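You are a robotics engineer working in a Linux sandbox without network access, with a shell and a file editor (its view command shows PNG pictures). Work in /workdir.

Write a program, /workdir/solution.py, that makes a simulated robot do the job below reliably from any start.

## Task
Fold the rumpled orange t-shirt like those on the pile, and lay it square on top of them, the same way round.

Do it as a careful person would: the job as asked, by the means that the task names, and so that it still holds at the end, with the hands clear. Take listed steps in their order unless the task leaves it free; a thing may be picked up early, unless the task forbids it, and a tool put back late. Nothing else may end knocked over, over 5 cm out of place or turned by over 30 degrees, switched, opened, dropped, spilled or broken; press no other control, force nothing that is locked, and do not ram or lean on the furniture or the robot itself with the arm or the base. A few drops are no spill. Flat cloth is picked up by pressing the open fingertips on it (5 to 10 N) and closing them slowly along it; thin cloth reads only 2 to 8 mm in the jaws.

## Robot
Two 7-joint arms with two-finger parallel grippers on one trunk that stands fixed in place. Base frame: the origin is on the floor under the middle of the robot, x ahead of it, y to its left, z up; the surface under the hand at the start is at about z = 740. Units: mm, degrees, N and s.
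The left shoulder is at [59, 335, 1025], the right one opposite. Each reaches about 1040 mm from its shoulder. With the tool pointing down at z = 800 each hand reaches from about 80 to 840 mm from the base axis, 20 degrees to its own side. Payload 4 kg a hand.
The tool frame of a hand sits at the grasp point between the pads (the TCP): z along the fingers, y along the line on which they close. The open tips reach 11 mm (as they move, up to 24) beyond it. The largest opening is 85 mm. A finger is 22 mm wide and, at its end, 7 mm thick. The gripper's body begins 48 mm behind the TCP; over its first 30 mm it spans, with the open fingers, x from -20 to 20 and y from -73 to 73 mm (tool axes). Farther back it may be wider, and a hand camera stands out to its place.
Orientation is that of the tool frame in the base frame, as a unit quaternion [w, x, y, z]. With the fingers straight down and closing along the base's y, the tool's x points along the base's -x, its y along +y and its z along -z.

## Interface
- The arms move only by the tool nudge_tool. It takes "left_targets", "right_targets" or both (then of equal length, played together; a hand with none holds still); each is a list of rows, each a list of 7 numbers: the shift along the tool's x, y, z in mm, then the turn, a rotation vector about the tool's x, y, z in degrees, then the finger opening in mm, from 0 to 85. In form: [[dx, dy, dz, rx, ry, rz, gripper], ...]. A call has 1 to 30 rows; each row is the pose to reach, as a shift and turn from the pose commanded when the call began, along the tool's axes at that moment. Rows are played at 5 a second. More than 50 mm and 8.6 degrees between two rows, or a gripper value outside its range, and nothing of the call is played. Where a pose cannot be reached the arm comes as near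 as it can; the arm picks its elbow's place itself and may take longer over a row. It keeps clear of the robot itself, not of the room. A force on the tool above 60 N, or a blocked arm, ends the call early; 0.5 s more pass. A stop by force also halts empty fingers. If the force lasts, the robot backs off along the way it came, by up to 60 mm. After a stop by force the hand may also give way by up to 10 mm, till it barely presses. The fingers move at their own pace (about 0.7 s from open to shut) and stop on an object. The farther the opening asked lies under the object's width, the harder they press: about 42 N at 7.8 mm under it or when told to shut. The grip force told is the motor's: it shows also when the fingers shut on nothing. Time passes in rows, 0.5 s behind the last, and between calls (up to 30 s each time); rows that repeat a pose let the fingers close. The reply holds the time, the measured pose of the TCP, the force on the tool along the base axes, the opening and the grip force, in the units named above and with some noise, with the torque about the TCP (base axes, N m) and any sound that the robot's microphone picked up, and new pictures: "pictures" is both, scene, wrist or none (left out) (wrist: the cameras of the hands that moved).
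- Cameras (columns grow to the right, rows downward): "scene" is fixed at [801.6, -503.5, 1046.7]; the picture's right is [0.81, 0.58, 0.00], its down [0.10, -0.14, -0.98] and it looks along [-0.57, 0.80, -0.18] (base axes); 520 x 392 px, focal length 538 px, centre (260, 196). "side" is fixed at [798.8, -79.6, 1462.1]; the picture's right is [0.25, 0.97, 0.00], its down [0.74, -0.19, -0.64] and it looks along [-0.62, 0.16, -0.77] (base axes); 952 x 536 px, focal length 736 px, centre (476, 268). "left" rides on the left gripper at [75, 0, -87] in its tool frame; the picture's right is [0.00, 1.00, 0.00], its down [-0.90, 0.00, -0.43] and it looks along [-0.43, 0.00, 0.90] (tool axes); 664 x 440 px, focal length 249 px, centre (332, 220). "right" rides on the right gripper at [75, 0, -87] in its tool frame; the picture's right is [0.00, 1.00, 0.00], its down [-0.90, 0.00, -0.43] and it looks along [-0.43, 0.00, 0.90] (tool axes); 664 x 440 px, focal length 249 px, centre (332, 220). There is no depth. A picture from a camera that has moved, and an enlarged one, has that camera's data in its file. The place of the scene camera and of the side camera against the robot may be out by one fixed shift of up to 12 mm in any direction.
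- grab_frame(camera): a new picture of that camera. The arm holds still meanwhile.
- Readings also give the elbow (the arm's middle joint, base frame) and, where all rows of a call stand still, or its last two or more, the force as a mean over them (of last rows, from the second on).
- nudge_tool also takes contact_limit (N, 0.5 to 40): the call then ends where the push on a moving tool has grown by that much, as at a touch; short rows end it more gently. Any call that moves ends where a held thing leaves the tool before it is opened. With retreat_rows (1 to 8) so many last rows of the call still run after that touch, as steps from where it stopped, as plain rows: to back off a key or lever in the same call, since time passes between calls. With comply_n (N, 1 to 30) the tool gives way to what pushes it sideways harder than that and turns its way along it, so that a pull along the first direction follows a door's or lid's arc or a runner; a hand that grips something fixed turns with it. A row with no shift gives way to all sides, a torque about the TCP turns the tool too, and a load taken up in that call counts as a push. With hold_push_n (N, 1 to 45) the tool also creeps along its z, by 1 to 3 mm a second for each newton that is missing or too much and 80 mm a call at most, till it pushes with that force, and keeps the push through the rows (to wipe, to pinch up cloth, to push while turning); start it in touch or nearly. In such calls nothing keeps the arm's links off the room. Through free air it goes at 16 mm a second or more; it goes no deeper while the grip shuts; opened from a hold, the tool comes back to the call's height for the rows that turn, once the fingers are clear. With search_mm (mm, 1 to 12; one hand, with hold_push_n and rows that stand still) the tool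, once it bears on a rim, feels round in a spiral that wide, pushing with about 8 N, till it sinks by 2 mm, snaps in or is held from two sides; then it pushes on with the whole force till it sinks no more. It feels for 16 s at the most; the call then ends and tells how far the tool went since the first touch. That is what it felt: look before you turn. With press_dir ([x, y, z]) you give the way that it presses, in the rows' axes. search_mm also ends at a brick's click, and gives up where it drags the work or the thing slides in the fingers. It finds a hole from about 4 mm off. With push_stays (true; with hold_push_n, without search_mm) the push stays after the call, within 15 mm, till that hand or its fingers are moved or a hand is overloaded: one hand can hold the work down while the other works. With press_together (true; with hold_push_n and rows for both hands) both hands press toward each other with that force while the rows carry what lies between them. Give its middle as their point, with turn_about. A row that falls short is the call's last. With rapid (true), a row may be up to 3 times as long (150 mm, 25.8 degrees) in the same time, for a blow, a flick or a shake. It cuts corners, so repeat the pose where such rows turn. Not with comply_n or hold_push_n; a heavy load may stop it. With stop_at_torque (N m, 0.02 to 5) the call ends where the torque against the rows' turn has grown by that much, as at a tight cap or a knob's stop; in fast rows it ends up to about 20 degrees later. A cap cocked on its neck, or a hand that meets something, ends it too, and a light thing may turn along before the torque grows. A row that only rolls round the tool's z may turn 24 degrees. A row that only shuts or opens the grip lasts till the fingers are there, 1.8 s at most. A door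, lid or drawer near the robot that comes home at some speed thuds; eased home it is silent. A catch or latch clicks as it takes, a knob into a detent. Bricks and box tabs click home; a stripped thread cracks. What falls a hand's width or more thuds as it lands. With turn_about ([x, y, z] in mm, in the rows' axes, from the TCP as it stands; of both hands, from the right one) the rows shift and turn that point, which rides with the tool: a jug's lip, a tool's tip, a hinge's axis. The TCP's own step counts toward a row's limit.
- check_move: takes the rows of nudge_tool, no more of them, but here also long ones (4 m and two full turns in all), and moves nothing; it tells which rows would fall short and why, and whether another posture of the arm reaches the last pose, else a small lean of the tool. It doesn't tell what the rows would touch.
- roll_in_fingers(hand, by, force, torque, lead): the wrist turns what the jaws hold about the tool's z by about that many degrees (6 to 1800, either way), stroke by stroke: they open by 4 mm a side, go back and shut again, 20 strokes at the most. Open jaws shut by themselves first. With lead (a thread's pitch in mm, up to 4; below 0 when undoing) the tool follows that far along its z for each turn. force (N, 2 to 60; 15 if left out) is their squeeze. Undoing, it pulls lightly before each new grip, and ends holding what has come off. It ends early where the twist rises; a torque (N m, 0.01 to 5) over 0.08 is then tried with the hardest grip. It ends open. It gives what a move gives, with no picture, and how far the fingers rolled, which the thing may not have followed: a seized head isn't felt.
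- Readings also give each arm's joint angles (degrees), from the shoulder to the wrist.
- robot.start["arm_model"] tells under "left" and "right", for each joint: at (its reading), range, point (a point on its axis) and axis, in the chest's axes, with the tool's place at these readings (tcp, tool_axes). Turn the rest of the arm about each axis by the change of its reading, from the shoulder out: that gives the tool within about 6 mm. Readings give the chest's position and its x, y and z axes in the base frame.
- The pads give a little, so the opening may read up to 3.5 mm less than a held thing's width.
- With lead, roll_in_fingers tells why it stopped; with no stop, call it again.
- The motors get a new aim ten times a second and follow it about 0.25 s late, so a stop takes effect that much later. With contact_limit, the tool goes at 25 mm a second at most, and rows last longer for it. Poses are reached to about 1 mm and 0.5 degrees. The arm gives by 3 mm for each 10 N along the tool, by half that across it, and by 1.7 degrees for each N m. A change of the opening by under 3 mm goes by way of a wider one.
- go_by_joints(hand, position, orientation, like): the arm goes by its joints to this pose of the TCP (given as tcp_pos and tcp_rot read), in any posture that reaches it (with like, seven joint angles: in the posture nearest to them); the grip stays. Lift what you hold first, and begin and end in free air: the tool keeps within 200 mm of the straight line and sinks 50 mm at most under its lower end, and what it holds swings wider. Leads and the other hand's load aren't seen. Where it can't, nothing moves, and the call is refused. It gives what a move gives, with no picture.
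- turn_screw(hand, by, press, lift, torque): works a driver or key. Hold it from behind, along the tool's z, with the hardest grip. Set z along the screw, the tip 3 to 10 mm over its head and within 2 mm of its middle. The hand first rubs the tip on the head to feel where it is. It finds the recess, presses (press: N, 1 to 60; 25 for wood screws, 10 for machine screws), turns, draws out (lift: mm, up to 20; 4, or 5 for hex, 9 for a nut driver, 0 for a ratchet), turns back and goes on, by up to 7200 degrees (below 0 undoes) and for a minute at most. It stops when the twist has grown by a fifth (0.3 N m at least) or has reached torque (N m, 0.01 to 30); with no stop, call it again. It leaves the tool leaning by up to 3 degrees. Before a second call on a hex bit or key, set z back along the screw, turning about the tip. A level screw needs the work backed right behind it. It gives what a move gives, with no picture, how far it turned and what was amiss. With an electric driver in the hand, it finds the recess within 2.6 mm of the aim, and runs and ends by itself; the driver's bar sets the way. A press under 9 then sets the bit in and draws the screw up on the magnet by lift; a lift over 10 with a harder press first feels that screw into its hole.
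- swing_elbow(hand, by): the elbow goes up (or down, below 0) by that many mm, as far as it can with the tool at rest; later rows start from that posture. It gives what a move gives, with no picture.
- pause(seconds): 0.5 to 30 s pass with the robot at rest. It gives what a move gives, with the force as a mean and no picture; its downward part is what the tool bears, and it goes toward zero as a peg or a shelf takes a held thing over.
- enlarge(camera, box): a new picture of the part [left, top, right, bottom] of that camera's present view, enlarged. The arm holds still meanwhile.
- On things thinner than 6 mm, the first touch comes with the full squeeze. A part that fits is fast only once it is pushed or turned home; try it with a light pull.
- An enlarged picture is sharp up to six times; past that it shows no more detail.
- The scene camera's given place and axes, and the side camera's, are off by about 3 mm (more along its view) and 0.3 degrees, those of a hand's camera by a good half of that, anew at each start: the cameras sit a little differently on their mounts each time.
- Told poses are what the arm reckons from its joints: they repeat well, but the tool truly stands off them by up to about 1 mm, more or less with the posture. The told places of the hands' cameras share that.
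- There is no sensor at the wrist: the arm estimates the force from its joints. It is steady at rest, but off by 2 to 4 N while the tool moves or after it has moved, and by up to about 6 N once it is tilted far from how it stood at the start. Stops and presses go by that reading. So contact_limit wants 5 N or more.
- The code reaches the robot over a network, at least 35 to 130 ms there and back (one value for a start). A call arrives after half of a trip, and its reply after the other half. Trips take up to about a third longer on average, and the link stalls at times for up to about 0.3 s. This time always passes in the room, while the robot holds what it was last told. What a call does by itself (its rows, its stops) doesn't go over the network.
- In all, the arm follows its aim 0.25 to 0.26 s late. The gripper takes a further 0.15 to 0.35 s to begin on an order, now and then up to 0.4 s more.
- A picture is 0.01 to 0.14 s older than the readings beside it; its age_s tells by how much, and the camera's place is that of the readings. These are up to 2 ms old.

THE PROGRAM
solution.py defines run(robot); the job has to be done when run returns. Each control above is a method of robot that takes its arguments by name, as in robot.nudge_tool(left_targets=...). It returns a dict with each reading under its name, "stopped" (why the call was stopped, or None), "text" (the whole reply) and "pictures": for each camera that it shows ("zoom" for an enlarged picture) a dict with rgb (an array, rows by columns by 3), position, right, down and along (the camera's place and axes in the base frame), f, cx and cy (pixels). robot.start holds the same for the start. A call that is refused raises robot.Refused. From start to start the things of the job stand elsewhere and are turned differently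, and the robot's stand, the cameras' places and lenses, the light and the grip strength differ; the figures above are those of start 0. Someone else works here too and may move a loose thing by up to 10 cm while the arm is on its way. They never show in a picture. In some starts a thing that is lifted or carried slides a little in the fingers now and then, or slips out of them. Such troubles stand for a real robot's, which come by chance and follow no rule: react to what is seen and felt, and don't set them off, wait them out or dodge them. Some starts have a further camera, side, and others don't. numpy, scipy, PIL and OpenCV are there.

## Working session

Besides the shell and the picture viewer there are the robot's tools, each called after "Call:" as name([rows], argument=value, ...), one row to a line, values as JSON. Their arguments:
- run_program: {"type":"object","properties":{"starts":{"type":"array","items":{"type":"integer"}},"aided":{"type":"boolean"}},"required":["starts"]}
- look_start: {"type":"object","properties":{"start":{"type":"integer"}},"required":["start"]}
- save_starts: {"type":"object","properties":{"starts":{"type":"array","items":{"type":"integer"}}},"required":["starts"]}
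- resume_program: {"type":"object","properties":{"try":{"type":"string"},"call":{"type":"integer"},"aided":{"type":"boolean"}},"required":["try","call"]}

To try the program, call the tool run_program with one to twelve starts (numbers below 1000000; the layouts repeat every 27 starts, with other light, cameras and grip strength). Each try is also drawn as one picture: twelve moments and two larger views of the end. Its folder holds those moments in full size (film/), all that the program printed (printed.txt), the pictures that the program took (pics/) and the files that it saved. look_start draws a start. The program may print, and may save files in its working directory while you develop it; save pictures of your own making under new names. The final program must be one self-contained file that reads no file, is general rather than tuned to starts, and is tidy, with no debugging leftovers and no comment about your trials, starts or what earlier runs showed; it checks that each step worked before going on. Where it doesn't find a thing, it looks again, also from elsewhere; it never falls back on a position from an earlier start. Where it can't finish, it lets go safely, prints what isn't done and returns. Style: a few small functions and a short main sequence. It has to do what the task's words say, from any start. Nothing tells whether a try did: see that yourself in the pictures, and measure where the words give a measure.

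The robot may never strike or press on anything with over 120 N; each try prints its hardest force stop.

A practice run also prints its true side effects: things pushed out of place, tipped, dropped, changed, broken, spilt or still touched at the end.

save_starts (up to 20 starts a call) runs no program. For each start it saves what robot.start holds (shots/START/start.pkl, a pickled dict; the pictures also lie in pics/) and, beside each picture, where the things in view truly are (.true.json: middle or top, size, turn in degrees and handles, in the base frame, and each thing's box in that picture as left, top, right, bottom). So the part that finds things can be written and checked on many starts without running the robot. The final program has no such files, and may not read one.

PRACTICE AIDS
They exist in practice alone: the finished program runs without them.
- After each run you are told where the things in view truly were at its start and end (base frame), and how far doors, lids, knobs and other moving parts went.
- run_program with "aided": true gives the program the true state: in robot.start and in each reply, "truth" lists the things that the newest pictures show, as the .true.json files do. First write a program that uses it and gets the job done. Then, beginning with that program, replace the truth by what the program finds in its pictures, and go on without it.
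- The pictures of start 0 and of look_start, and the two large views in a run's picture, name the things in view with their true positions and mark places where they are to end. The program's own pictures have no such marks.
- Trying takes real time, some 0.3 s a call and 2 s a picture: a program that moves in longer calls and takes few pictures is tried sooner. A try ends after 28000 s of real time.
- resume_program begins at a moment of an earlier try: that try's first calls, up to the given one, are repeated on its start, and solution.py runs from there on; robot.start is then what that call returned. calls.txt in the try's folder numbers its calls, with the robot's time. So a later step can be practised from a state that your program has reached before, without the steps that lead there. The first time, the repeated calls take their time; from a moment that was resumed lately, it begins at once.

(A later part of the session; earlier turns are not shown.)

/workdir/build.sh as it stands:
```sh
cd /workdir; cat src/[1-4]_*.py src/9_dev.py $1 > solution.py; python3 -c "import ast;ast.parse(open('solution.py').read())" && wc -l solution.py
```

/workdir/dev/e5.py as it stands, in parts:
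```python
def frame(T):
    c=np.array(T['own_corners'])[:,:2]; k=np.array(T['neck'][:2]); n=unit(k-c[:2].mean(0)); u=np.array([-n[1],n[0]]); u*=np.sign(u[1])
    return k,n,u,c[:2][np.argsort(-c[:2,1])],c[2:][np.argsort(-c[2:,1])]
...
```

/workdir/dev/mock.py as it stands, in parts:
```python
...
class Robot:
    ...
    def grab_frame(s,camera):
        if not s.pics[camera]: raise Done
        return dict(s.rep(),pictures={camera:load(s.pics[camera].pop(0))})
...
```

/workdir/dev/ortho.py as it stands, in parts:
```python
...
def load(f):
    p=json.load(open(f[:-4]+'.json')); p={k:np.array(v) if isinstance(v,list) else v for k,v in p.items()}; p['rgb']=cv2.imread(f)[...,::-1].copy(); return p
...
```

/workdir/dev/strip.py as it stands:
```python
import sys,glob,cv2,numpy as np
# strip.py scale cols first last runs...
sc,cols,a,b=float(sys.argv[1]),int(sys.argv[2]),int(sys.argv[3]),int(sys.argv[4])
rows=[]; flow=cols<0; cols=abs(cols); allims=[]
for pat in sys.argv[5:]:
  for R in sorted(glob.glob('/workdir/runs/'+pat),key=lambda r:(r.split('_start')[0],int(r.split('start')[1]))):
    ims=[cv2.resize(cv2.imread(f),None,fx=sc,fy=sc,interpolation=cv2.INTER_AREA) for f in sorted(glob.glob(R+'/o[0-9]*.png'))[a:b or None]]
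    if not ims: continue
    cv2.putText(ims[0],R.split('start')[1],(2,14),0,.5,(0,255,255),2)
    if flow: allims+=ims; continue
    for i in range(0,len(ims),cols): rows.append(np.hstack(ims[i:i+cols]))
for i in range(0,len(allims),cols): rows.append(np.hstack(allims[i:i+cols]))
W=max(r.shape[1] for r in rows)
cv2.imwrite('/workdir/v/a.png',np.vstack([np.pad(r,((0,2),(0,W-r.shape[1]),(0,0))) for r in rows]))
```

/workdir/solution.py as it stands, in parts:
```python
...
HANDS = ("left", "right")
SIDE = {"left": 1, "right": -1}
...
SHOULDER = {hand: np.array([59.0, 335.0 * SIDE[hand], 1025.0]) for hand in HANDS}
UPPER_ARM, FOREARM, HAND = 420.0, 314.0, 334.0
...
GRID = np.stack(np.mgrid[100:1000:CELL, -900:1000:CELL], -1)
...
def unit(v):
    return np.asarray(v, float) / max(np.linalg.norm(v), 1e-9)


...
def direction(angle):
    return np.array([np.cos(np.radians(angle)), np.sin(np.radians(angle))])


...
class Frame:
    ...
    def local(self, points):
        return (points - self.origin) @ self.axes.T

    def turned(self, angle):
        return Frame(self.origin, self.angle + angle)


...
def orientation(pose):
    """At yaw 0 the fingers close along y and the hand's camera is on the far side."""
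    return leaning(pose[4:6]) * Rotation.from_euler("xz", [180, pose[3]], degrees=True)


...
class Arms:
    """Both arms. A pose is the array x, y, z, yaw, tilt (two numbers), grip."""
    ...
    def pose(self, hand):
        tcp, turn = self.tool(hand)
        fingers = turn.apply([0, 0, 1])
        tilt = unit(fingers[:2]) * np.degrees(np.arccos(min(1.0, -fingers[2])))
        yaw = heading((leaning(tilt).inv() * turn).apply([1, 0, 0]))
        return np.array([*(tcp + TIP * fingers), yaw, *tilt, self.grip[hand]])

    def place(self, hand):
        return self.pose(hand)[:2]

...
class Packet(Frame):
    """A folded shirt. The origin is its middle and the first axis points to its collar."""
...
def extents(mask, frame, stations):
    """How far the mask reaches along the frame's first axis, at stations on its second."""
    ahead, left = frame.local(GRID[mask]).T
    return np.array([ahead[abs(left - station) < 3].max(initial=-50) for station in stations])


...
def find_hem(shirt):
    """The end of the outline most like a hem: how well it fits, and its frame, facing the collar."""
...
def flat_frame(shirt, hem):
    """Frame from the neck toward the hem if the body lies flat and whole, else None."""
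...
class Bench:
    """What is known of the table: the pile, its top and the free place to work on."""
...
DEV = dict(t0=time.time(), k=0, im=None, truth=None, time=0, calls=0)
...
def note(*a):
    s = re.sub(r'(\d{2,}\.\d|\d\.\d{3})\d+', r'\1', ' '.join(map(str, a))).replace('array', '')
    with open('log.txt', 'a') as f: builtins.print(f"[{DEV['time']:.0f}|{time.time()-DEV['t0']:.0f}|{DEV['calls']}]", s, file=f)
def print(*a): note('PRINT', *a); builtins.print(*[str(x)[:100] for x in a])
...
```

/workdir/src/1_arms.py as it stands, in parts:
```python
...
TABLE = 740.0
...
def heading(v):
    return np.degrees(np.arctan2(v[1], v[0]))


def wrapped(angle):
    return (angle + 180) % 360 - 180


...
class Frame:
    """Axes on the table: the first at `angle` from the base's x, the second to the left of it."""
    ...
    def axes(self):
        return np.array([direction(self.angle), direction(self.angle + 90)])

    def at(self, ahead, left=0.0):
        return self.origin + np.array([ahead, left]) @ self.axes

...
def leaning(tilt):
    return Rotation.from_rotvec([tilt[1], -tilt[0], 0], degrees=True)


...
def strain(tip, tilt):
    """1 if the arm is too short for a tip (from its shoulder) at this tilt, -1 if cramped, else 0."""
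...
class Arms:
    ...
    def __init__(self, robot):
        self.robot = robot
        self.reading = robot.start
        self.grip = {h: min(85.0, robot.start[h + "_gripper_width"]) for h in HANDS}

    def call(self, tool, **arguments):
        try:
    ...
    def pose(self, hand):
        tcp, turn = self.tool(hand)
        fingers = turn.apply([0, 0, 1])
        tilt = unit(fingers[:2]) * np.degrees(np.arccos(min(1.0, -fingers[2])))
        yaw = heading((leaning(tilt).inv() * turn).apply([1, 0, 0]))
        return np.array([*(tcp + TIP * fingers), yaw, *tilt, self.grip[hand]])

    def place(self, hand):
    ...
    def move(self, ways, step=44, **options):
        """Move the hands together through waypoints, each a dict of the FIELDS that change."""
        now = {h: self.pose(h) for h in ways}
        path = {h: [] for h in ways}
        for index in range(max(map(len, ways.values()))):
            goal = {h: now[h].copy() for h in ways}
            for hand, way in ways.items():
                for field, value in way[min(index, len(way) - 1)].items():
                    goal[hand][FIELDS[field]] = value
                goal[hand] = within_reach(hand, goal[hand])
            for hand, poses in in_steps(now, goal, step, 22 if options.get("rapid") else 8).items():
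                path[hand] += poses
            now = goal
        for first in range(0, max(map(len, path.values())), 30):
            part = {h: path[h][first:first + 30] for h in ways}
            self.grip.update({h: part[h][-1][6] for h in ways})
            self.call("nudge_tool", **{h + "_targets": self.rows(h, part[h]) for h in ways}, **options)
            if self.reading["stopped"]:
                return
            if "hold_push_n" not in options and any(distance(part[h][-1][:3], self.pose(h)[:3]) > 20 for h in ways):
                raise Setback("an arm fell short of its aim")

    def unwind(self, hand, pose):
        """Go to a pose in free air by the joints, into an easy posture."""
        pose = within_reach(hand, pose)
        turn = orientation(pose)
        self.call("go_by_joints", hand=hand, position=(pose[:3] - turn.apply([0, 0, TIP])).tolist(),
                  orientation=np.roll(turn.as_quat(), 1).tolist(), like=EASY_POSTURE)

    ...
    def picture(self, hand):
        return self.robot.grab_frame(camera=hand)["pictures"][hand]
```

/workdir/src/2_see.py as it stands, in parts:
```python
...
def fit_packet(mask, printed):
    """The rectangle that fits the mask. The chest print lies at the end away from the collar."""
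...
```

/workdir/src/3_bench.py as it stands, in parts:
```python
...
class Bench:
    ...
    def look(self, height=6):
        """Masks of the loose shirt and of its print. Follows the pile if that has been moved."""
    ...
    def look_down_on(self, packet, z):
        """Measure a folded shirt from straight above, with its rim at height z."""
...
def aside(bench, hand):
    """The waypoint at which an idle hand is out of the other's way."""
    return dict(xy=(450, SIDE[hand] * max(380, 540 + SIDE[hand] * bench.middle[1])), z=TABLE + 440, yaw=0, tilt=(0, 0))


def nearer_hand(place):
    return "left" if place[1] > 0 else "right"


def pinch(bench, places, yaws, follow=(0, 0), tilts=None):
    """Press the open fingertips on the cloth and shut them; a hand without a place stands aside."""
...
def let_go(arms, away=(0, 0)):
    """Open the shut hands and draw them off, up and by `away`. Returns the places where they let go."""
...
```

View /workdir/v/a.png

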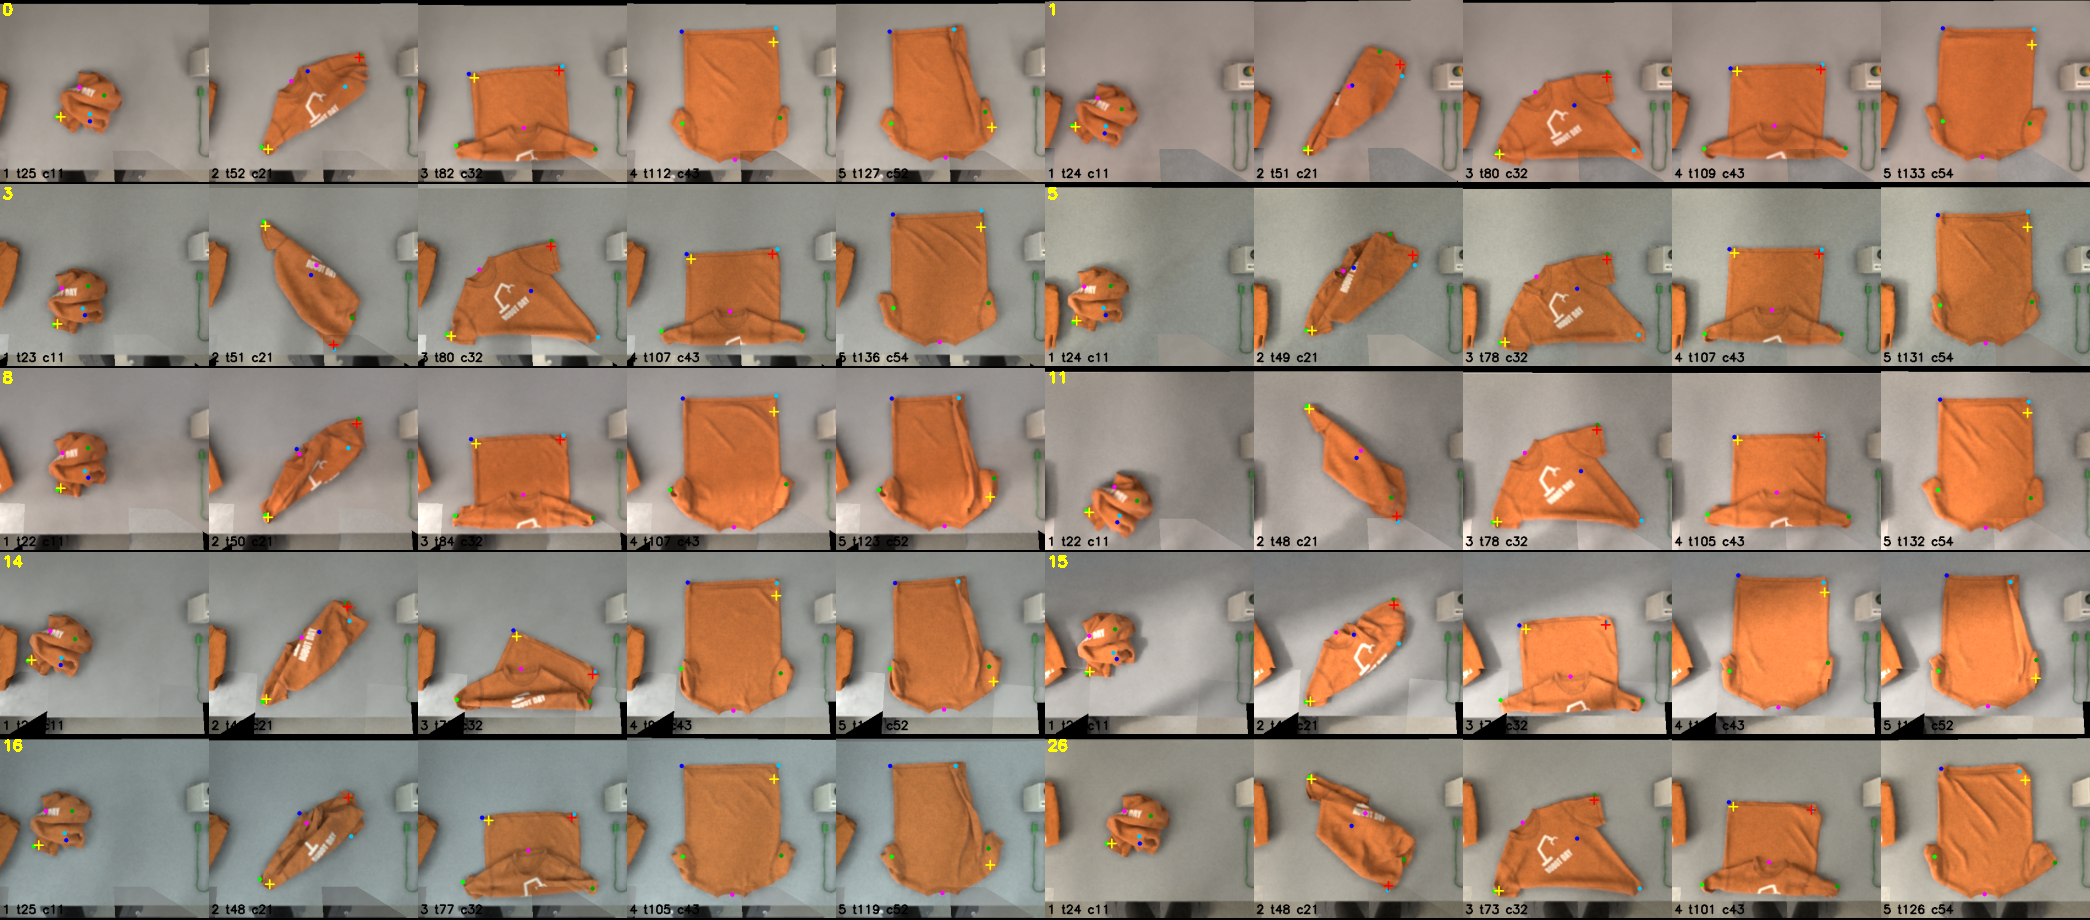

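```bash
cd /workdir && cat > dev/mkres.py <<'EOF'
# writes dev/_benches.py: bench data of earlier runs, for resumed experiments
import glob,re
out=[]
for R in sorted(glob.glob('/workdir/runs/0*')):
    try: L=open(R+'/log.txt').read()
    except FileNotFoundError: continue
    m=re.search(r'bench \S+ \S+ \S+ \[(.*?)\] Packet\(origin=\(\[(.*?)\]\), angle=(\S+), length=(\S+), width=(\S+), fullness=([\d.]+)\) (\S+)',L)
    if m and int(R.split('/')[-1][:3])>=17: out.append(([float(v) for v in m[1].split()],[float(v) for v in m[2].split(',')],*map(float,m.groups()[2:]),[int(t) for t in re.findall(r'\[(\d+)\|\d+\|\d+\] (?:LOOK|DOWN)',L)]))
open('/workdir/dev/_benches.py','w').write(f'''
BENCHES={out!r}
def resumed(robot):
    bench=Bench(Arms(robot)); y=np.mean([bench.arms.place(h)[1] for h in HANDS]); DEV['time']=t=robot.start['time']
    b=min(BENCHES,key=lambda b:min(30,abs(b[0][1]-y))+20*min(abs(t-u) for u in b[-1]))
    bench.middle=np.array(b[0]); bench.pile=Packet(np.array(b[1]),*b[2:6]); bench.pile_top=b[6]; note('resumed',b)
    return bench
''')
EOF
python3 dev/mkres.py; cat dev/t2.py | head -12; cat > /tmp/t.py <<'EOF'
import sys,pickle; sys.path[:0]=['/workdir','/workdir/dev']
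import os; os.chdir('/tmp')
from solution import *
for s,k in ((0,4),(1,5),(3,5),(5,5),(8,4),(11,5),(14,4),(15,4),(16,4),(26,5)):
    d=pickle.load(open(f'/workdir/runs/017_start{s}/o{k:02d}.pkl','rb'))
    shirt=np.unpackbits(d['shirt'])[:GRID[...,0].size].reshape(GRID.shape[:2])>0
    fit,hem=find_hem(shirt); f=flat_frame(shirt,hem)
    c=np.array(d['truth']['own_corners'])
    print(s,[(f.local(p[:2]).round(),p[2]) for p in c[2:]],[extents(shirt,f.turned(90*side),-side*np.arange(60,230,30)).round() for side in (-1,1)])
EOF
python3 /tmp/t.py
```

```text
import sys,glob,json,os,time; os.chdir('/workdir/v'); sys.path[:0]=['/workdir','/workdir/dev']
from solution import *; from ortho import load
import builtins; print=builtins.print
def state(f):
    d=pickle.load(open(f,'rb'))
    for k in ('shirt','printed'): d[k]=np.unpackbits(d[k])[:GRID[...,0].size].reshape(GRID.shape[:2])>0
    return d
if __name__=='__main__':
  for f in sorted(glob.glob('/workdir/runs/014*/o01.pkl')):
    d=state(f); A=d['truth']['own_corners'][3][:2]
    print([(round(float(s),2),int(distance(p,A))) for p,s in sorted(find_corners(d['shirt']),key=lambda c:-c[1])])
  d=state('/workdir/runs/014_start24/o10.pkl'); print(fit_packet(d['shirt'],d['printed']))
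0 [(array([ 150., -171.]), 741.0), (array([147., 186.]), 741.0)] [array([174., 193., 193., 194., 202., 173.]), array([168., 193., 210., 223., 209., 172.])]
1 [(array([ 143., -164.]), 741.0), (array([135., 152.]), 743.0)] [array([164., 201., 202., 210., 223., 168.]), array([172., 193., 193., 206., 215., 177.])]
3 [(array([ 151., -180.]), 741.0), (array([138., 168.]), 741.0)] [array([175., 200., 198., 191., 193., 172.]), array([173., 198., 204., 215., 221., 172.])]
5 [(array([ 155., -171.]), 741.0), (array([149., 162.]), 741.0)] [array([156., 189., 195., 190., 190., 169.]), array([162., 189., 195., 188., 192., 171.])]
8 [(array([ 161., -194.]), 741.0), (array([156., 228.]), 744.0)] [array([167., 190., 200., 205., 208., 173.]), array([167., 200., 219., 228., 209., 172.])]
11 [(array([ 117., -165.]), 741.0), (array([152., 171.]), 741.0)] [array([177., 207., 203., 200., 206., 176.]), array([175., 191., 205., 220., 220., 172.])]
14 [(array([ 146., -171.]), 741.0), (array([162., 190.]), 741.0)] [array([164., 196., 202., 212., 208., 172.]), array([170., 190., 194., 190., 184., 174.])]
15 [(array([ 172., -173.]), 741.0), (array([133., 184.]), 741.0)] [array([159., 180., 183., 178., 182., 171.]), array([184., 204., 207., 206., 202., 173.])]
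16 [(array([ 149., -184.]), 741.0), (array([145., 174.]), 741.0)] [array([163., 197., 209., 221., 217., 175.]), array([167., 183., 199., 215., 197., 163.])]
26 [(array([ 126., -257.]), 744.0), (array([149., 181.]), 741.0)] [array([170., 212., 250., 252., 226., 170.]), array([174., 190., 200., 216., 214., 170.])]
```

```bash
cd /workdir && cat > /tmp/t.py <<'EOF'
import sys,pickle; sys.path[:0]=['/workdir','/workdir/dev']
import os,builtins; os.chdir('/tmp')
from solution import *
print=builtins.print
def q67(hand,pose):
    R=orientation(pose); f=R.apply([0,0,1]); w=pose[:3]-SHOULDER[hand]-HAND*f; span=np.linalg.norm(w); out=unit(w[:2])
    if span>734: return (999,999)
    a=np.arcsin(w[2]/span)-np.arccos((span**2+FOREARM**2-UPPER_ARM**2)/(2*span*FOREARM)); u=np.append(out*np.cos(a),np.sin(a))
    x,y=R.apply([1,0,0]),R.apply([0,1,0])
    return round(np.degrees(np.arccos(u@f))),round(-SIDE[hand]*np.degrees(np.arctan2(u@y,u@x)))
print(q67('left',np.array([744,141,754,17,13,-43,0.])),q67('right',np.array([749,-9,754,-13,10,43,0.])),q67('right',np.array([682,414,808,-34,29,41,0.])),q67('left',np.array([664,573,807,22,18,-45,0.])))
for y in (430,300,150,50,-50,-120,-200,-270):
    row=[]
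    for x,z,s,L in ((340,760,-30,44),(340,760,-15,44),(340,760,0,44),(340,760,15,44),(530,900,0,70),(720,770,0,44),(720,770,15,44),(720,770,30,44),(780,770,45,44)):
        td=-90+s; row.append(q67('left',np.array([x,y,z,s,*(L*direction(td)),0])))
    print(y,*[f'{a:4d}{b:5d} |' for a,b in row])
EOF
python3 /tmp/t.py
```

```text
(53, 25) (51, 14) (26, -75) (90, 29)
430   72   78 |   67   76 |   61   75 |   54   77 |  106   52 |  999  999 |   79   28 |   62   29 |   50   20 |
300   61   76 |   55   78 |   48   83 |   43   93 |   92   57 |   83   29 |   66   29 |   50   32 |   39   24 |
150   53   74 |   47   81 |   44   95 |   48  113 |   80   60 |   71   25 |   54   27 |   40   31 |   29   23 |
50   51   70 |   45   80 |   45   95 |   53  107 |   74   61 |   65   20 |   48   22 |   34   27 |   22   17 |
-50   50   62 |   43   72 |   43   86 |   49   95 |   68   59 |   62   11 |   44   13 |   28   17 |   17   -2 |
-120   49   54 |   41   64 |   39   78 |   42   88 |   64   57 |   61    3 |   42    4 |   25    5 |   15  -26 |
-200   48   43 |   38   53 |   33   68 |   32   82 |   59   53 |   66  -11 |   41   -9 |   24  -15 |   19  -58 |
-270   48   33 |   36   40 |   27   55 |   24   76 |   55   48 |  999  999 |   45  -24 |   26  -37 |   28  -77 |
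```

```bash
cd /workdir && python3 - <<'EOF'
import sys; sys.path.insert(0,'dev'); from ed import *
sub('''        self.grip = {h: min(85.0, robot.start[h + "_gripper_width"]) for h in HANDS}
''','''        self.grip = {h: min(85.0, robot.start[h + "_gripper_width"]) for h in HANDS}
        self.yaw = {h: 0.0 for h in HANDS}
''')
sub('''        yaw = heading((leaning(tilt).inv() * turn).apply([1, 0, 0]))
''','''        yaw = heading((leaning(tilt).inv() * turn).apply([1, 0, 0]))
        yaw = self.yaw[hand] + wrapped(yaw - self.yaw[hand])
''')
sub('''            self.grip.update({h: part[h][-1][6] for h in ways})
''','''            for hand in ways:
                self.yaw[hand], self.grip[hand] = part[hand][-1][[3, 6]]
''')
sub('''        turn = orientation(pose)
        self.call("go_by''','''        turn, self.yaw[hand] = orientation(pose), pose[3]
        self.call("go_by''')
EOF
cat > dev/x1.py <<'EOF'
def snap(bench,name):
    r=bench.arms.robot
    for cam in ('scene',):
        p=r.start['pictures'].get(cam) or r.grab_frame(camera=cam)['pictures'][cam]
        c=np.append(np.mean([bench.arms.place(h) for h in HANDS],0),830)-p['position']; d=c@p['along']
        u,v,s=p['cx']+p['f']*c@p['right']/d,p['cy']+p['f']*c@p['down']/d,p['f']*230/d
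        H,W=p['rgb'].shape[:2]; box=[int(max(0,u-s)),int(max(0,v-s*.7)),int(min(W,u+s)),int(min(H,v+s*.7))]
        try: im=r.enlarge(camera=cam,box=box)['pictures']['zoom']['rgb']
        except Exception as e: note('snap',e); return
        DEV['k']+=1; cv2.imwrite(f"o{DEV['k']:02d}.png",cv2.resize(im[...,::-1],(380,330),interpolation=cv2.INTER_AREA))
def sides(frame,slants,stations):
    ways={}
    for h,side in SIDE.items():
        ways[h]=[]
        for ahead,half,z,lean,grip,roll in stations:
            inward=frame.angle-side*(90+slants[h]*np.cos(np.pi*roll))
            ways[h].append(dict(xy=frame.at(ahead,half*side),z=z,yaw=inward+side*(90+ROLL*roll),tilt=lean*direction(inward),grip=grip))
    return ways
def half_by_scoop(bench,frame,shirt):
    arms=bench.arms; points=frame.local(GRID[shirt]); length=np.percentile(points[:,0],99.5)
    l,r=(extents(shirt,frame.turned(90*s),[-s*HOLD])[0] for s in (1,-1)); frame=Frame(frame.at(0,(l-r)/2),frame.angle); half=(l+r)/2-8
    slants={}
    for h,side in SIDE.items():
        corner=np.append(frame.at(length-HOLD,70*side),TABLE+20)-SHOULDER[h]
        slants[h]=next((s for s in range(15,50,2) if strain(1.02*corner,44*direction(frame.angle+side*(s-90)))<1),41)
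    go=lambda st,**k: arms.move(sides(frame,slants,st),**k)
    go([(HOLD,half+50,TABLE+250,30,60,0),(HOLD,half,TABLE+110,44,60,0),(HOLD,half,TABLE+27,44,60,0)])
    go([(HOLD,half,TABLE+18,44,60,0)]*2+[(HOLD,half-42,TABLE+18,44,60,0)],step=8)
    go([(HOLD,half-32,TABLE+16,44,g,0) for g in (30,0)]); snap(bench,'grip')
    half-=26; R=length/2-HOLD-SHORT/2
    arc=[(HOLD+R*(1-np.cos(np.pi*t)),half,TABLE+16+18*t+RISE*R*np.sin(np.pi*t),46+20*np.sin(np.pi*t),0,t) for t in np.linspace(0,1,9)[1:]]
    go(arc[:4],step=30); snap(bench,'mid'); go(arc[4:6],step=30); snap(bench,'late'); go(arc[6:],step=30); snap(bench,'end')
    arms.move({h:[dict(grip=30)] for h in HANDS}); a=arc[-1][0]
    go([(a-16,half+55,TABLE+46,46,30,1),(a-36,half+70,TABLE+140,44,30,1)],step=20)
    return bench.look_down_on(fit_packet(*bench.look(height=15)),TABLE+12)
def half_by_pinch(bench,frame,shirt):
    arms=bench.arms; points=frame.local(GRID[shirt])
    lanes={h:points[abs(points[:,1]-70*SIDE[h])<4,0] for h in HANDS}
    length=np.mean([lane.max() for lane in lanes.values()])
    places={h:frame.at(lanes[h].min()+14,70*SIDE[h]) for h in HANDS}
    pinch(bench,places,{h:frame.angle+90*SIDE[h] for h in HANDS},tilts={h:-8*SIDE[h]*frame.axes[1] for h in HANDS})
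    ways={}
    for h in HANDS:
        s=arms.pose(h); R=length/2-frame.local(s[:2])[0]
        ways[h]=[dict(xy=s[:2]+frame.axes[0]*R*(1-np.cos(np.pi*t)),z=TABLE+6+22*t+RISE*R*np.sin(np.pi*t),tilt=s[4:6]-frame.axes[0]*15*t) for t in np.linspace(0,1,9)[1:]]
    for a,b in ((0,4),(4,6),(6,8)): arms.move({h:ways[h][a:b] for h in HANDS},step=30); snap(bench,'')
    let_go(arms,25*frame.axes[0])
    return bench.look_down_on(fit_packet(*bench.look(height=15)),TABLE+12)
def strip_frame(shirt):
    p=fit_packet(shirt,shirt&False); f=Frame(p.origin,wrapped(p.angle+90*round(-p.angle/90)))
    return Frame(f.at(f.local(GRID[shirt])[:,0].min()),f.angle)
@guarded
def run(robot):
    bench=resumed(robot); shirt,_=bench.look(); frame=strip_frame(shirt)
    HOW(bench,frame,shirt)
EOF
cat dev/_benches.py dev/x1.py > /tmp/x.py; echo "HOW=half_by_scoop; HOLD=55; RISE=0.7; ROLL=172; SHORT=0" >> /tmp/x.py; sh build.sh /tmp/x.py; grep -n "" runs/017_start11/calls.txt | sed -n '87,93p' | cut -c1-100
```

```text
847 solution.py
87:87 185.9 s nudge_tool
88:88 188.8 s nudge_tool
89:89 188.9 s grab_frame
90:90 189.1 s grab_frame
91:91 192.8 s nudge_tool
92:92 194.1 s nudge_tool
93:93 197.9 s nudge_tool
```

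Call:
resume_program(try="017_start11", call=90, aided=true)

```text
start 11: the program ran to its end; ended at 219 s after 24 calls; force stops 0; side effects: none; picture: runs/018_start11/film.png
truly, at the start (base frame, mm): orange t-shirt middle [362.0, 130.0, 764.0], its own corners (two of the hem, then the upper outer ends) [[295.0, 148.0, 741.0], [320.0, 140.0, 742.0], [374.0, 75.0, 741.0], [338.0, 260.0, 741.0]], the middle of its top edge [424.0, 157.0, 742.0], 21% lying open; green plug middle [471.0, -341.0, 746.0], turned -90.0 degrees; folded orange t-shirt middle [388.0, 510.0, 771.0], turned -85.0 degrees; folded orange t-shirt middle [401.0, 518.0, 750.0], turned -88.0 degrees
truly, at the end (base frame, mm): orange t-shirt middle [619.0, 39.0, 756.0], its own corners (two of the hem, then the upper outer ends) [[733.0, 94.0, 749.0], [728.0, -7.0, 760.0], [594.0, -19.0, 748.0], [567.0, 132.0, 760.0]], the middle of its top edge [728.0, 50.0, 746.0], 30% lying open; green plug middle [471.0, -341.0, 746.0], turned -90.0 degrees
```

Call:
resume_program(try="017_start15", call=80, aided=true)

```text
start 15: the program ran to its end; ended at 185 s after 15 calls; force stops 0; side effects: day tee is still touched; picture: runs/019_start15/film.png
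truly, at the start (base frame, mm): orange t-shirt middle [607.0, -165.0, 764.0], its own corners (two of the hem, then the upper outer ends) [[548.0, -201.0, 741.0], [570.0, -189.0, 742.0], [655.0, -196.0, 741.0], [497.0, -92.0, 741.0]], the middle of its top edge [631.0, -102.0, 742.0], 20% lying open; folded orange t-shirt middle [559.0, 105.0, 771.0], turned -63.0 degrees; folded orange t-shirt middle [566.0, 113.0, 750.0], turned -66.0 degrees
truly, at the end (base frame, mm): orange t-shirt middle [709.0, -348.0, 765.0], its own corners (two of the hem, then the upper outer ends) [[843.0, -306.0, 756.0], [823.0, -391.0, 763.0], [697.0, -442.0, 752.0], [649.0, -256.0, 754.0]], the middle of its top edge [792.0, -352.0, 764.0], 27% lying open; green plug middle [621.0, -641.0, 746.0], turned -90.0 degrees; folded orange t-shirt middle [559.0, 105.0, 771.0], turned -63.0 degrees; folded orange t-shirt middle [566.0, 113.0, 750.0], turned -66.0 degrees
CRASH Setback('an arm fell short of its aim')
```

```bash
cd /workdir; rm -f v/a.png; python3 dev/strip.py 0.85 7 0 0 '018_*' '019_*'; grep -h "DOWN\|PRINT\|CRASH" runs/01[89]_*/log.txt | cut -c1-420
```

```text
[218|617|16] DOWN 7 [Packet(origin=([629.,  41.]), angle=0.530, length=237.8, width=223.5, fullness=0.918)] {'centre': [619.0, 39.0, 756.0], 'corners': [[525.0, 147.0, 746.0], [524.0, -75.0, 758.0], [755.0, -56.0, 750.0], [748.0, 132.0, 743.0]], 'top_z': 796.0, 'own_corners': [[733.0, 94.0, 749.0], [728.0, -7.0, 760.0], [594.0, -19.0, 748.0], [567.0, 132.0, 760.0]], 'lies_open': 0.3, 'neck': [728.0, 50.0, 746.0]}
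[185|479|9] CRASH Traceback (most recent call last):
```

View /workdir/v/a.png

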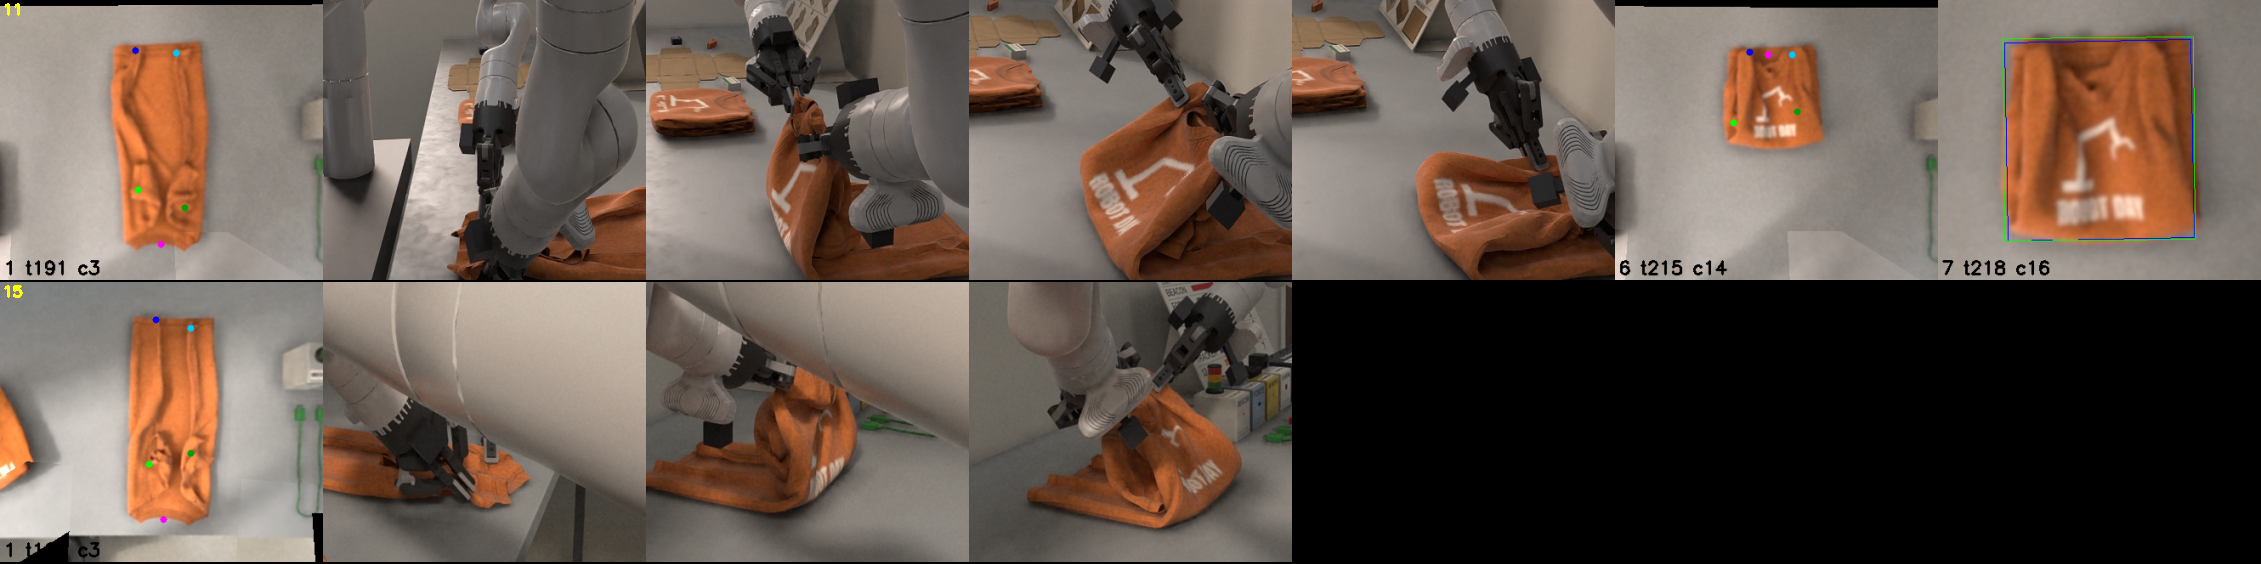

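```bash
cd /workdir; head -2 runs/018_start11/log.txt | cut -c1-60; cat dev/_benches.py dev/x1.py > /tmp/x.py; cat >> /tmp/x.py <<'EOF'
RISE=0.33
def relief(bench,packet):
    arms=bench.arms; pics=[]; h=nearer_hand(packet.origin); o,=set(HANDS)-{h}
    for dy in (-70,70):
        arms.move({h:[dict(xy=packet.origin+[-75,dy],z=TABLE+230,yaw=0,tilt=(12,0),grip=85)],o:[aside(bench,o)]},step=80,rapid=True); pics.append(arms.picture(h))
    note('relief',DEV['truth']['top_z'],DEV['truth']['centre'])
def HOW(bench,frame,shirt):
    p=half_by_pinch(bench,frame,shirt); arms=bench.arms; relief(bench,p)
    for a in (-85,-20):
        arms.move({h:[dict(xy=p.at(a,80*SIDE[h]),z=TABLE+z,yaw=90*SIDE[h],tilt=(0,-8*SIDE[h]),grip=30) for z in (120,60,12)] for h in HANDS})
        arms.move({h:[dict(z=TABLE+90)] for h in HANDS})
    bench.look_down_on(p,TABLE+12); relief(bench,p)
EOF
sh build.sh /tmp/x.py
```

```text
[189|519|0] resumed ([516.0, 30.0], [391.1, 514.5], 2.856, 2
[191|520|1]  . nudge ['rapid']  
858 solution.py
```

Call:
resume_program(try="017_start11", call=90, aided=true)

```text
start 11: the program ran to its end; ended at 203 s after 6 calls; force stops 0; side effects: day tee is still touched; picture: runs/020_start11/film.png
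truly, at the start (base frame, mm): orange t-shirt middle [362.0, 130.0, 764.0], its own corners (two of the hem, then the upper outer ends) [[295.0, 148.0, 741.0], [320.0, 140.0, 742.0], [374.0, 75.0, 741.0], [338.0, 260.0, 741.0]], the middle of its top edge [424.0, 157.0, 742.0], 21% lying open; green plug middle [471.0, -341.0, 746.0], turned -90.0 degrees; folded orange t-shirt middle [388.0, 510.0, 771.0], turned -85.0 degrees; folded orange t-shirt middle [401.0, 518.0, 750.0], turned -88.0 degrees
truly, at the end (base frame, mm): orange t-shirt middle [488.0, 32.0, 748.0], its own corners (two of the hem, then the upper outer ends) [[728.0, 89.0, 755.0], [723.0, -9.0, 762.0], [353.0, -26.0, 760.0], [394.0, 90.0, 749.0]], the middle of its top edge [273.0, 27.0, 743.0], 53% lying open; green plug middle [471.0, -341.0, 746.0], turned -90.0 degrees; folded orange t-shirt middle [388.0, 510.0, 771.0], turned -85.0 degrees; folded orange t-shirt middle [401.0, 518.0, 750.0], turned -88.0 degrees
CRASH Setback('the fingers shut on nothing')
```

```bash
cd /workdir; rm -f v/a.png; python3 dev/strip.py 0.85 7 0 0 '020_*'; grep -h "DOWN\|PRINT\|CRASH\|relief" runs/020_*/log.txt | cut -c1-420
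```

```text
[203|53|6] CRASH Traceback (most recent call last):
    p=half_by_pinch(bench,frame,shirt); arms=bench.arms; relief(bench,p)
```

View /workdir/v/a.png

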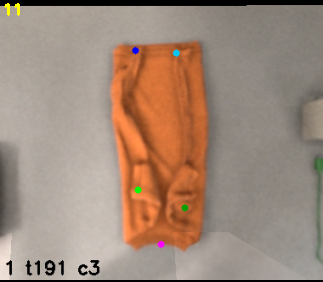

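```bash
cd /workdir; sed -n '6,16p' runs/020_start11/log.txt | cut -c1-130; echo; for s in 0 8 11 14 15 16 26; do grep -A2 hold_push runs/017_start$s/log.txt | tail -2 | cut -c1-90; done; echo; grep -A2 hold_push runs/017_start11/log.txt | grep " 0\] F" | cut -c1-90
```

```text
[194|7|4]  . nudge ['rapid']  
      l: [287 102 842  92  -2  -6  36] F[0.1, -0.5, 2.3] w35.7 g0.3 q[47, 17, 10, 127, -16, 35, -117] 
      r: [300 -61 841 -87   0   8  36] F[-0.6, -0.4, 0.2] w36.0 g0.0 q[58, 20, 20, 124, -23, 35, -108]
[195|10|5]  . nudge   
      l: [286  91 749  93  -2  -6  36] F[0.3, -0.1, 1.8] w36.0 g0.1 q[42, 32, 2, 131, -26, 16, -108] 
      r: [300 -49 750 -87   0   8  36] F[0.6, -0.7, 0.8] w36.0 g0.1 q[49, 33, 7, 127, -37, 17, -95]
[203|53|6]  . nudge ['hold_push_n']  
      l: [287  91 745  93  -1  -6   0] F[1.8, -0.1, 6.9] w0.0 g0.2 q[42, 33, 1, 132, -26, 14, -108] 
      r: [302 -47 745 -87   0   8   0] F[1.6, 0.5, 7.0] w2.7 g23.0 q[49, 34, 6, 127, -38, 16, -95]
[203|53|6] CRASH Traceback (most recent call last):
  File "solution.py", line 780, in g

      l: [302 -33 745  93   1  -8   0] F[1.3, 2.4, 6.6] w2.9 g17.8 q[67, 39, 20, 117, -42,
      r: [ 305 -175  745  -88   -2    7    0] F[0.3, 0.1, 5.4] w3.2 g41.6 q[25, 32, 2, 137
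      l: [ 325 -180  745   92    1   -8    0] F[1.4, -1.9, 7.9] w2.4 g30.8 q[70, 49, 16, 8
      r: [ 332 -321  745  -88    0    8    0] F[2.2, -0.5, 6.3] w3.1 g36.3 q[-16, 32, -10,
      l: [294 103 745  90  -2  -6   0] F[1.4, 0.1, 7.1] w3.1 g23.3 q[37, 33, 0, 132, -26, 
      r: [298 -41 745 -89   1   8   0] F[0.9, 0.4, 7.2] w3.1 g22.7 q[53, 34, 10, 127, -41,
      l: [ 334 -287  745   90    0   -8    0] F[-1.0, -0.6, 7.0] w3.1 g23.9 q[71, 60, 16, 
      r: [ 343 -431  744  -90    0    8    0] F[3.4, 1.5, 9.2] w4.1 g23.7 q[-32, 34, -5, 1
      l: [ 396 -262  745   88    0   -8    0] F[-1.1, -0.5, 8.1] w3.0 g25.0 q[65, 61, 17, 
      r: [ 394 -402  745  -91    0    8    0] F[1.7, 1.3, 7.1] w6.1 g11.8 q[-40, 39, -28, 
      l: [309 -30 746  90   0  -8   0] F[1.6, 0.9, 5.7] w3.2 g6.5 q[64, 39, 18, 116, -40, 
      r: [ 312 -173  745  -90   -2    7    0] F[-1.7, -1.4, 7.2] w3.6 g21.8 q[28, 32, 5, 1
      l: [338 136 745  90   0  -8   0] F[-2.9, 0.0, 6.9] w2.9 g13.9 q[31, 33, 4, 132, -39,
      r: [338  -7 745 -90   1   8   0] F[1.3, -0.3, 6.3] w3.5 g14.2 q[58, 38, 18, 118, -42

      l: [332 247 743  11  -3  -1   0] F[0.1, -2.7, 6.4] w2.4 g15.1 q[3, 34, -16, 133, 24,
      l: [708 208 744 -51   0   0   0] F[0.3, -2.0, 7.0] w3.7 g22.9 q[-2, 67, -34, 52, 34,
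      r: [ 318 -108  743  -51    0    0    0] F[0.6, 0.6, 7.0] w5.1 g2.1 q[31, 35, -13, 12
      l: [298 285 743  43  -7   1   0] F[-0.1, -3.1, 6.1] w2.7 g19.0 q[-3, 34, -18, 136, 2
      r: [633 -76 742  43   0   0   0] F[-0.8, 0.2, 7.7] w3.7 g22.7 q[8, 64, -38, 63, 38, 
      l: [595 169 742   2   0  -1   0] F[1.4, -4.0, 6.8] w4.4 g4.5 q[-5, 59, -41, 81, 42, 
      r: [ 606 -120  744    2    1    0    0] F[0.0, 1.7, 7.1] w7.1 g5.1 q[4, 59, -34, 75,
      r: [ 694 -102  742    0    0    0    0] F[-0.1, 0.0, 5.4] w3.1 g22.8 q[10, 69, -32, 
      r: [ 381 -143  744    1    0    0    0] F[-1.5, -3.5, 6.2] w4.1 g23.0 q[17, 38, -18,
      l: [690 175 744   1   0   0   0] F[0.8, 0.4, 3.9] w2.4 g22.9 q[-1, 68, -41, 55, 41, 
      l: [376 196 743   1   0   0   0] F[0.8, -1.4, 2.0] w4.1 g23.0 q[5, 37, -24, 125, 36,
      l: [294 103 745  90  -2  -6   0] F[1.4, 0.1, 7.1] w3.1 g23.3 q[37, 33, 0, 132, -26, 
      r: [298 -41 745 -89   1   8   0] F[0.9, 0.4, 7.2] w3.1 g22.7 q[53, 34, 10, 127, -41,
```

```bash
cd /workdir; sed -i 's/lanes\[h\].min()+14,70/lanes[h].min()+DEPTH,70/' dev/x1.py /tmp/x.py; echo "DEPTH=24" >> /tmp/x.py; sh build.sh /tmp/x.py
```

```text
859 solution.py
```

Call:
resume_program(try="017_start11", call=90, aided=true)

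```text
start 11: the program ran to its end; ended at 240 s after 36 calls; force stops 0; side effects: none; picture: runs/021_start11/film.png
truly, at the start (base frame, mm): orange t-shirt middle [362.0, 130.0, 764.0], its own corners (two of the hem, then the upper outer ends) [[295.0, 148.0, 741.0], [320.0, 140.0, 742.0], [374.0, 75.0, 741.0], [338.0, 260.0, 741.0]], the middle of its top edge [424.0, 157.0, 742.0], 21% lying open; green plug middle [471.0, -341.0, 746.0], turned -90.0 degrees; folded orange t-shirt middle [388.0, 510.0, 771.0], turned -85.0 degrees; folded orange t-shirt middle [401.0, 518.0, 750.0], turned -88.0 degrees
truly, at the end (base frame, mm): orange t-shirt middle [631.0, 36.0, 752.0], its own corners (two of the hem, then the upper outer ends) [[743.0, 94.0, 751.0], [736.0, -8.0, 760.0], [615.0, 11.0, 749.0], [586.0, 100.0, 750.0]], the middle of its top edge [714.0, 47.0, 745.0], 30% lying open
```

```bash
cd /workdir; rm -f v/a.png; python3 dev/strip.py 0.85 7 0 0 '021_*'; grep -h "DOWN\|PRINT\|CRASH\|relief" runs/021_*/log.txt | cut -c1-420; grep -A2 hold_push runs/021_start11/log.txt | tail -2 | cut -c1-90
```

```text
[219|121|16] DOWN 6 [Packet(origin=([640.9,  38.3]), angle=2.063, length=233.1, width=225.4, fullness=0.922)] {'centre': [631.0, 35.0, 754.0], 'corners': [[524.0, 132.0, 766.0], [541.0, -77.0, 759.0], [765.0, -56.0, 750.0], [756.0, 131.0, 743.0]], 'top_z': 794.0, 'own_corners': [[742.0, 91.0, 754.0], [736.0, -6.0, 760.0], [615.0, 11.0, 749.0], [585.0, 100.0, 752.0]], 'lies_open': 0.29, 'neck': [714.0, 47.0, 746.0]}
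[223|125|20] relief 794.0 [631.0, 35.0, 754.0]
[236|154|26] DOWN 7 [Packet(origin=([640.4,  38.3]), angle=2.373, length=234.3, width=228.9, fullness=0.920)] {'centre': [631.0, 36.0, 752.0], 'corners': [[521.0, 133.0, 754.0], [539.0, -78.0, 750.0], [765.0, -56.0, 750.0], [745.0, 142.0, 747.0]], 'top_z': 783.0, 'own_corners': [[743.0, 94.0, 751.0], [736.0, -8.0, 760.0], [615.0, 11.0, 749.0], [586.0, 100.0, 750.0]], 'lies_open': 0.3, 'neck': [714.0, 47.0, 745.0]}
[240|156|30] relief 783.0 [631.0, 36.0, 752.0]
      l: [297  91 745  92  -1  -7   0] F[2.5, -0.7, 6.5] w3.1 g4.3 q[39, 33, 0, 131, -26, 
      r: [312 -46 745 -88   0   8   0] F[0.7, -0.1, 7.8] w7.5 g7.8 q[50, 35, 10, 126, -41,
```

View /workdir/v/a.png

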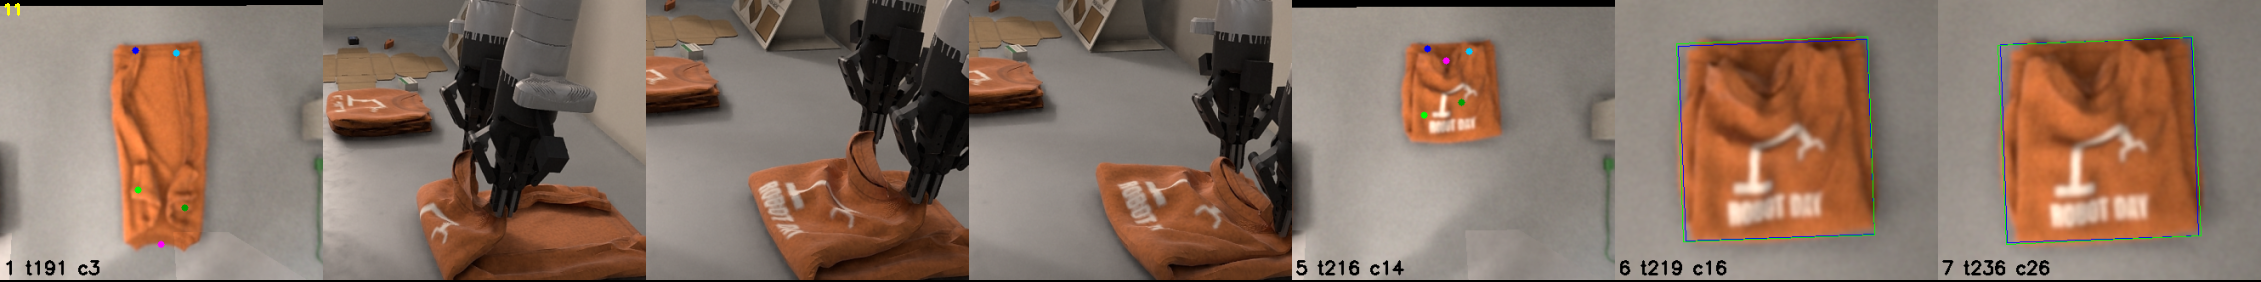

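```bash
cd /workdir; cat dev/_benches.py dev/x1.py > /tmp/x.py; cat >> /tmp/x.py <<'EOF'
RISE=0.45; DEPTH=22
def tz(bench,n): note('TZ',n,DEV['truth']['top_z'],DEV['truth']['centre'])
def pat(bench,frame,spots,z,grip=36):
    arms=bench.arms
    W={h:[dict(xy=frame.at(a,(l if h=='left' else -r)),z=TABLE+up,yaw=frame.angle+90*SIDE[h],tilt=-6*SIDE[h]*frame.axes[1],grip=grip) for a,l,r in spots for up in (55,z,z,55)] for h in HANDS}
    arms.move({h:[dict(W[h][0],z=TABLE+110)] for h in HANDS},step=80,rapid=True)
    arms.move(W,step=50); arms.move({h:[dict(z=TABLE+200)] for h in HANDS}); snap(bench,'')
def HOW(bench,frame,shirt):
    A=np.arange(70,460,74); L,R=(extents(shirt,frame.turned(90*s),-s*A)-13 for s in (1,-1)); tz(bench,'strip'); note('TZ edges',L,R)
    pat(bench,frame,list(zip(A,L,R)),6); shirt,_=bench.look(); tz(bench,'patted')
    note('TZ edges',*(extents(shirt,frame.turned(90*s),-s*A)-13 for s in (1,-1)))
    p=half_by_pinch(bench,frame,shirt); tz(bench,'half'); w=p.width/2-20; e=-p.length/2
    pat(bench,p,[(e+30,w,w),(e+104,w,w),(e+178,w,w)],10)
    bench.look_down_on(p,TABLE+12); tz(bench,'patted')
EOF
sh build.sh /tmp/x.py
```

```text
860 solution.py
```

Call:
resume_program(try="017_start11", call=90, aided=true)

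```text
start 11: the program ran to its end; ended at 219 s after 14 calls; force stops 0; side effects: day tee is still touched; picture: runs/022_start11/film.png
truly, at the start (base frame, mm): orange t-shirt middle [362.0, 130.0, 764.0], its own corners (two of the hem, then the upper outer ends) [[295.0, 148.0, 741.0], [320.0, 140.0, 742.0], [374.0, 75.0, 741.0], [338.0, 260.0, 741.0]], the middle of its top edge [424.0, 157.0, 742.0], 21% lying open; green plug middle [471.0, -341.0, 746.0], turned -90.0 degrees; folded orange t-shirt middle [388.0, 510.0, 771.0], turned -85.0 degrees; folded orange t-shirt middle [401.0, 518.0, 750.0], turned -88.0 degrees
truly, at the end (base frame, mm): orange t-shirt middle [490.0, 31.0, 747.0], its own corners (two of the hem, then the upper outer ends) [[726.0, 94.0, 749.0], [726.0, -11.0, 762.0], [357.0, -27.0, 760.0], [397.0, 90.0, 749.0]], the middle of its top edge [273.0, 26.0, 742.0], 55% lying open; green plug middle [471.0, -341.0, 746.0], turned -90.0 degrees; folded orange t-shirt middle [388.0, 510.0, 771.0], turned -85.0 degrees; folded orange t-shirt middle [401.0, 518.0, 750.0], turned -88.0 degrees
CRASH Setback('the fingers shut on nothing')
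```

```bash
cd /workdir; rm -f v/a.png; python3 dev/strip.py 1 5 0 0 '022_*'; grep -h "DOWN\|PRINT\|CRASH\|TZ" runs/022_*/log.txt | cut -c1-150; grep -A2 hold_push runs/022_start11/log.txt | tail -2 | cut -c1-90
```

```text
[191|2|3] TZ strip 777.0 [499.0, 31.0, 748.0]
[191|2|3] TZ edges [81.9 82.5 85.1 93.8 96.4 89. ] [72.4 81.8 87.2 92.6 93.8 89.4]
[207|36|9] TZ patted 773.0 [500.0, 32.0, 747.0]
[207|36|9] TZ edges [ 83.9  86.3  89.1  97.8 104.4  95. ] [74.4 83.8 91.2 96.6 93.9 91.4]
[219|83|12] CRASH Traceback (most recent call last):
      l: [294  90 744  93  -1  -6   0] F[1.8, 0.7, 9.1] w0.7 g0.8 q[44, 33, 5, 131, -33, 1
      r: [308 -47 745 -88   0   8   0] F[0.1, 0.1, 7.2] w5.1 g14.2 q[58, 35, 20, 127, -53,
```

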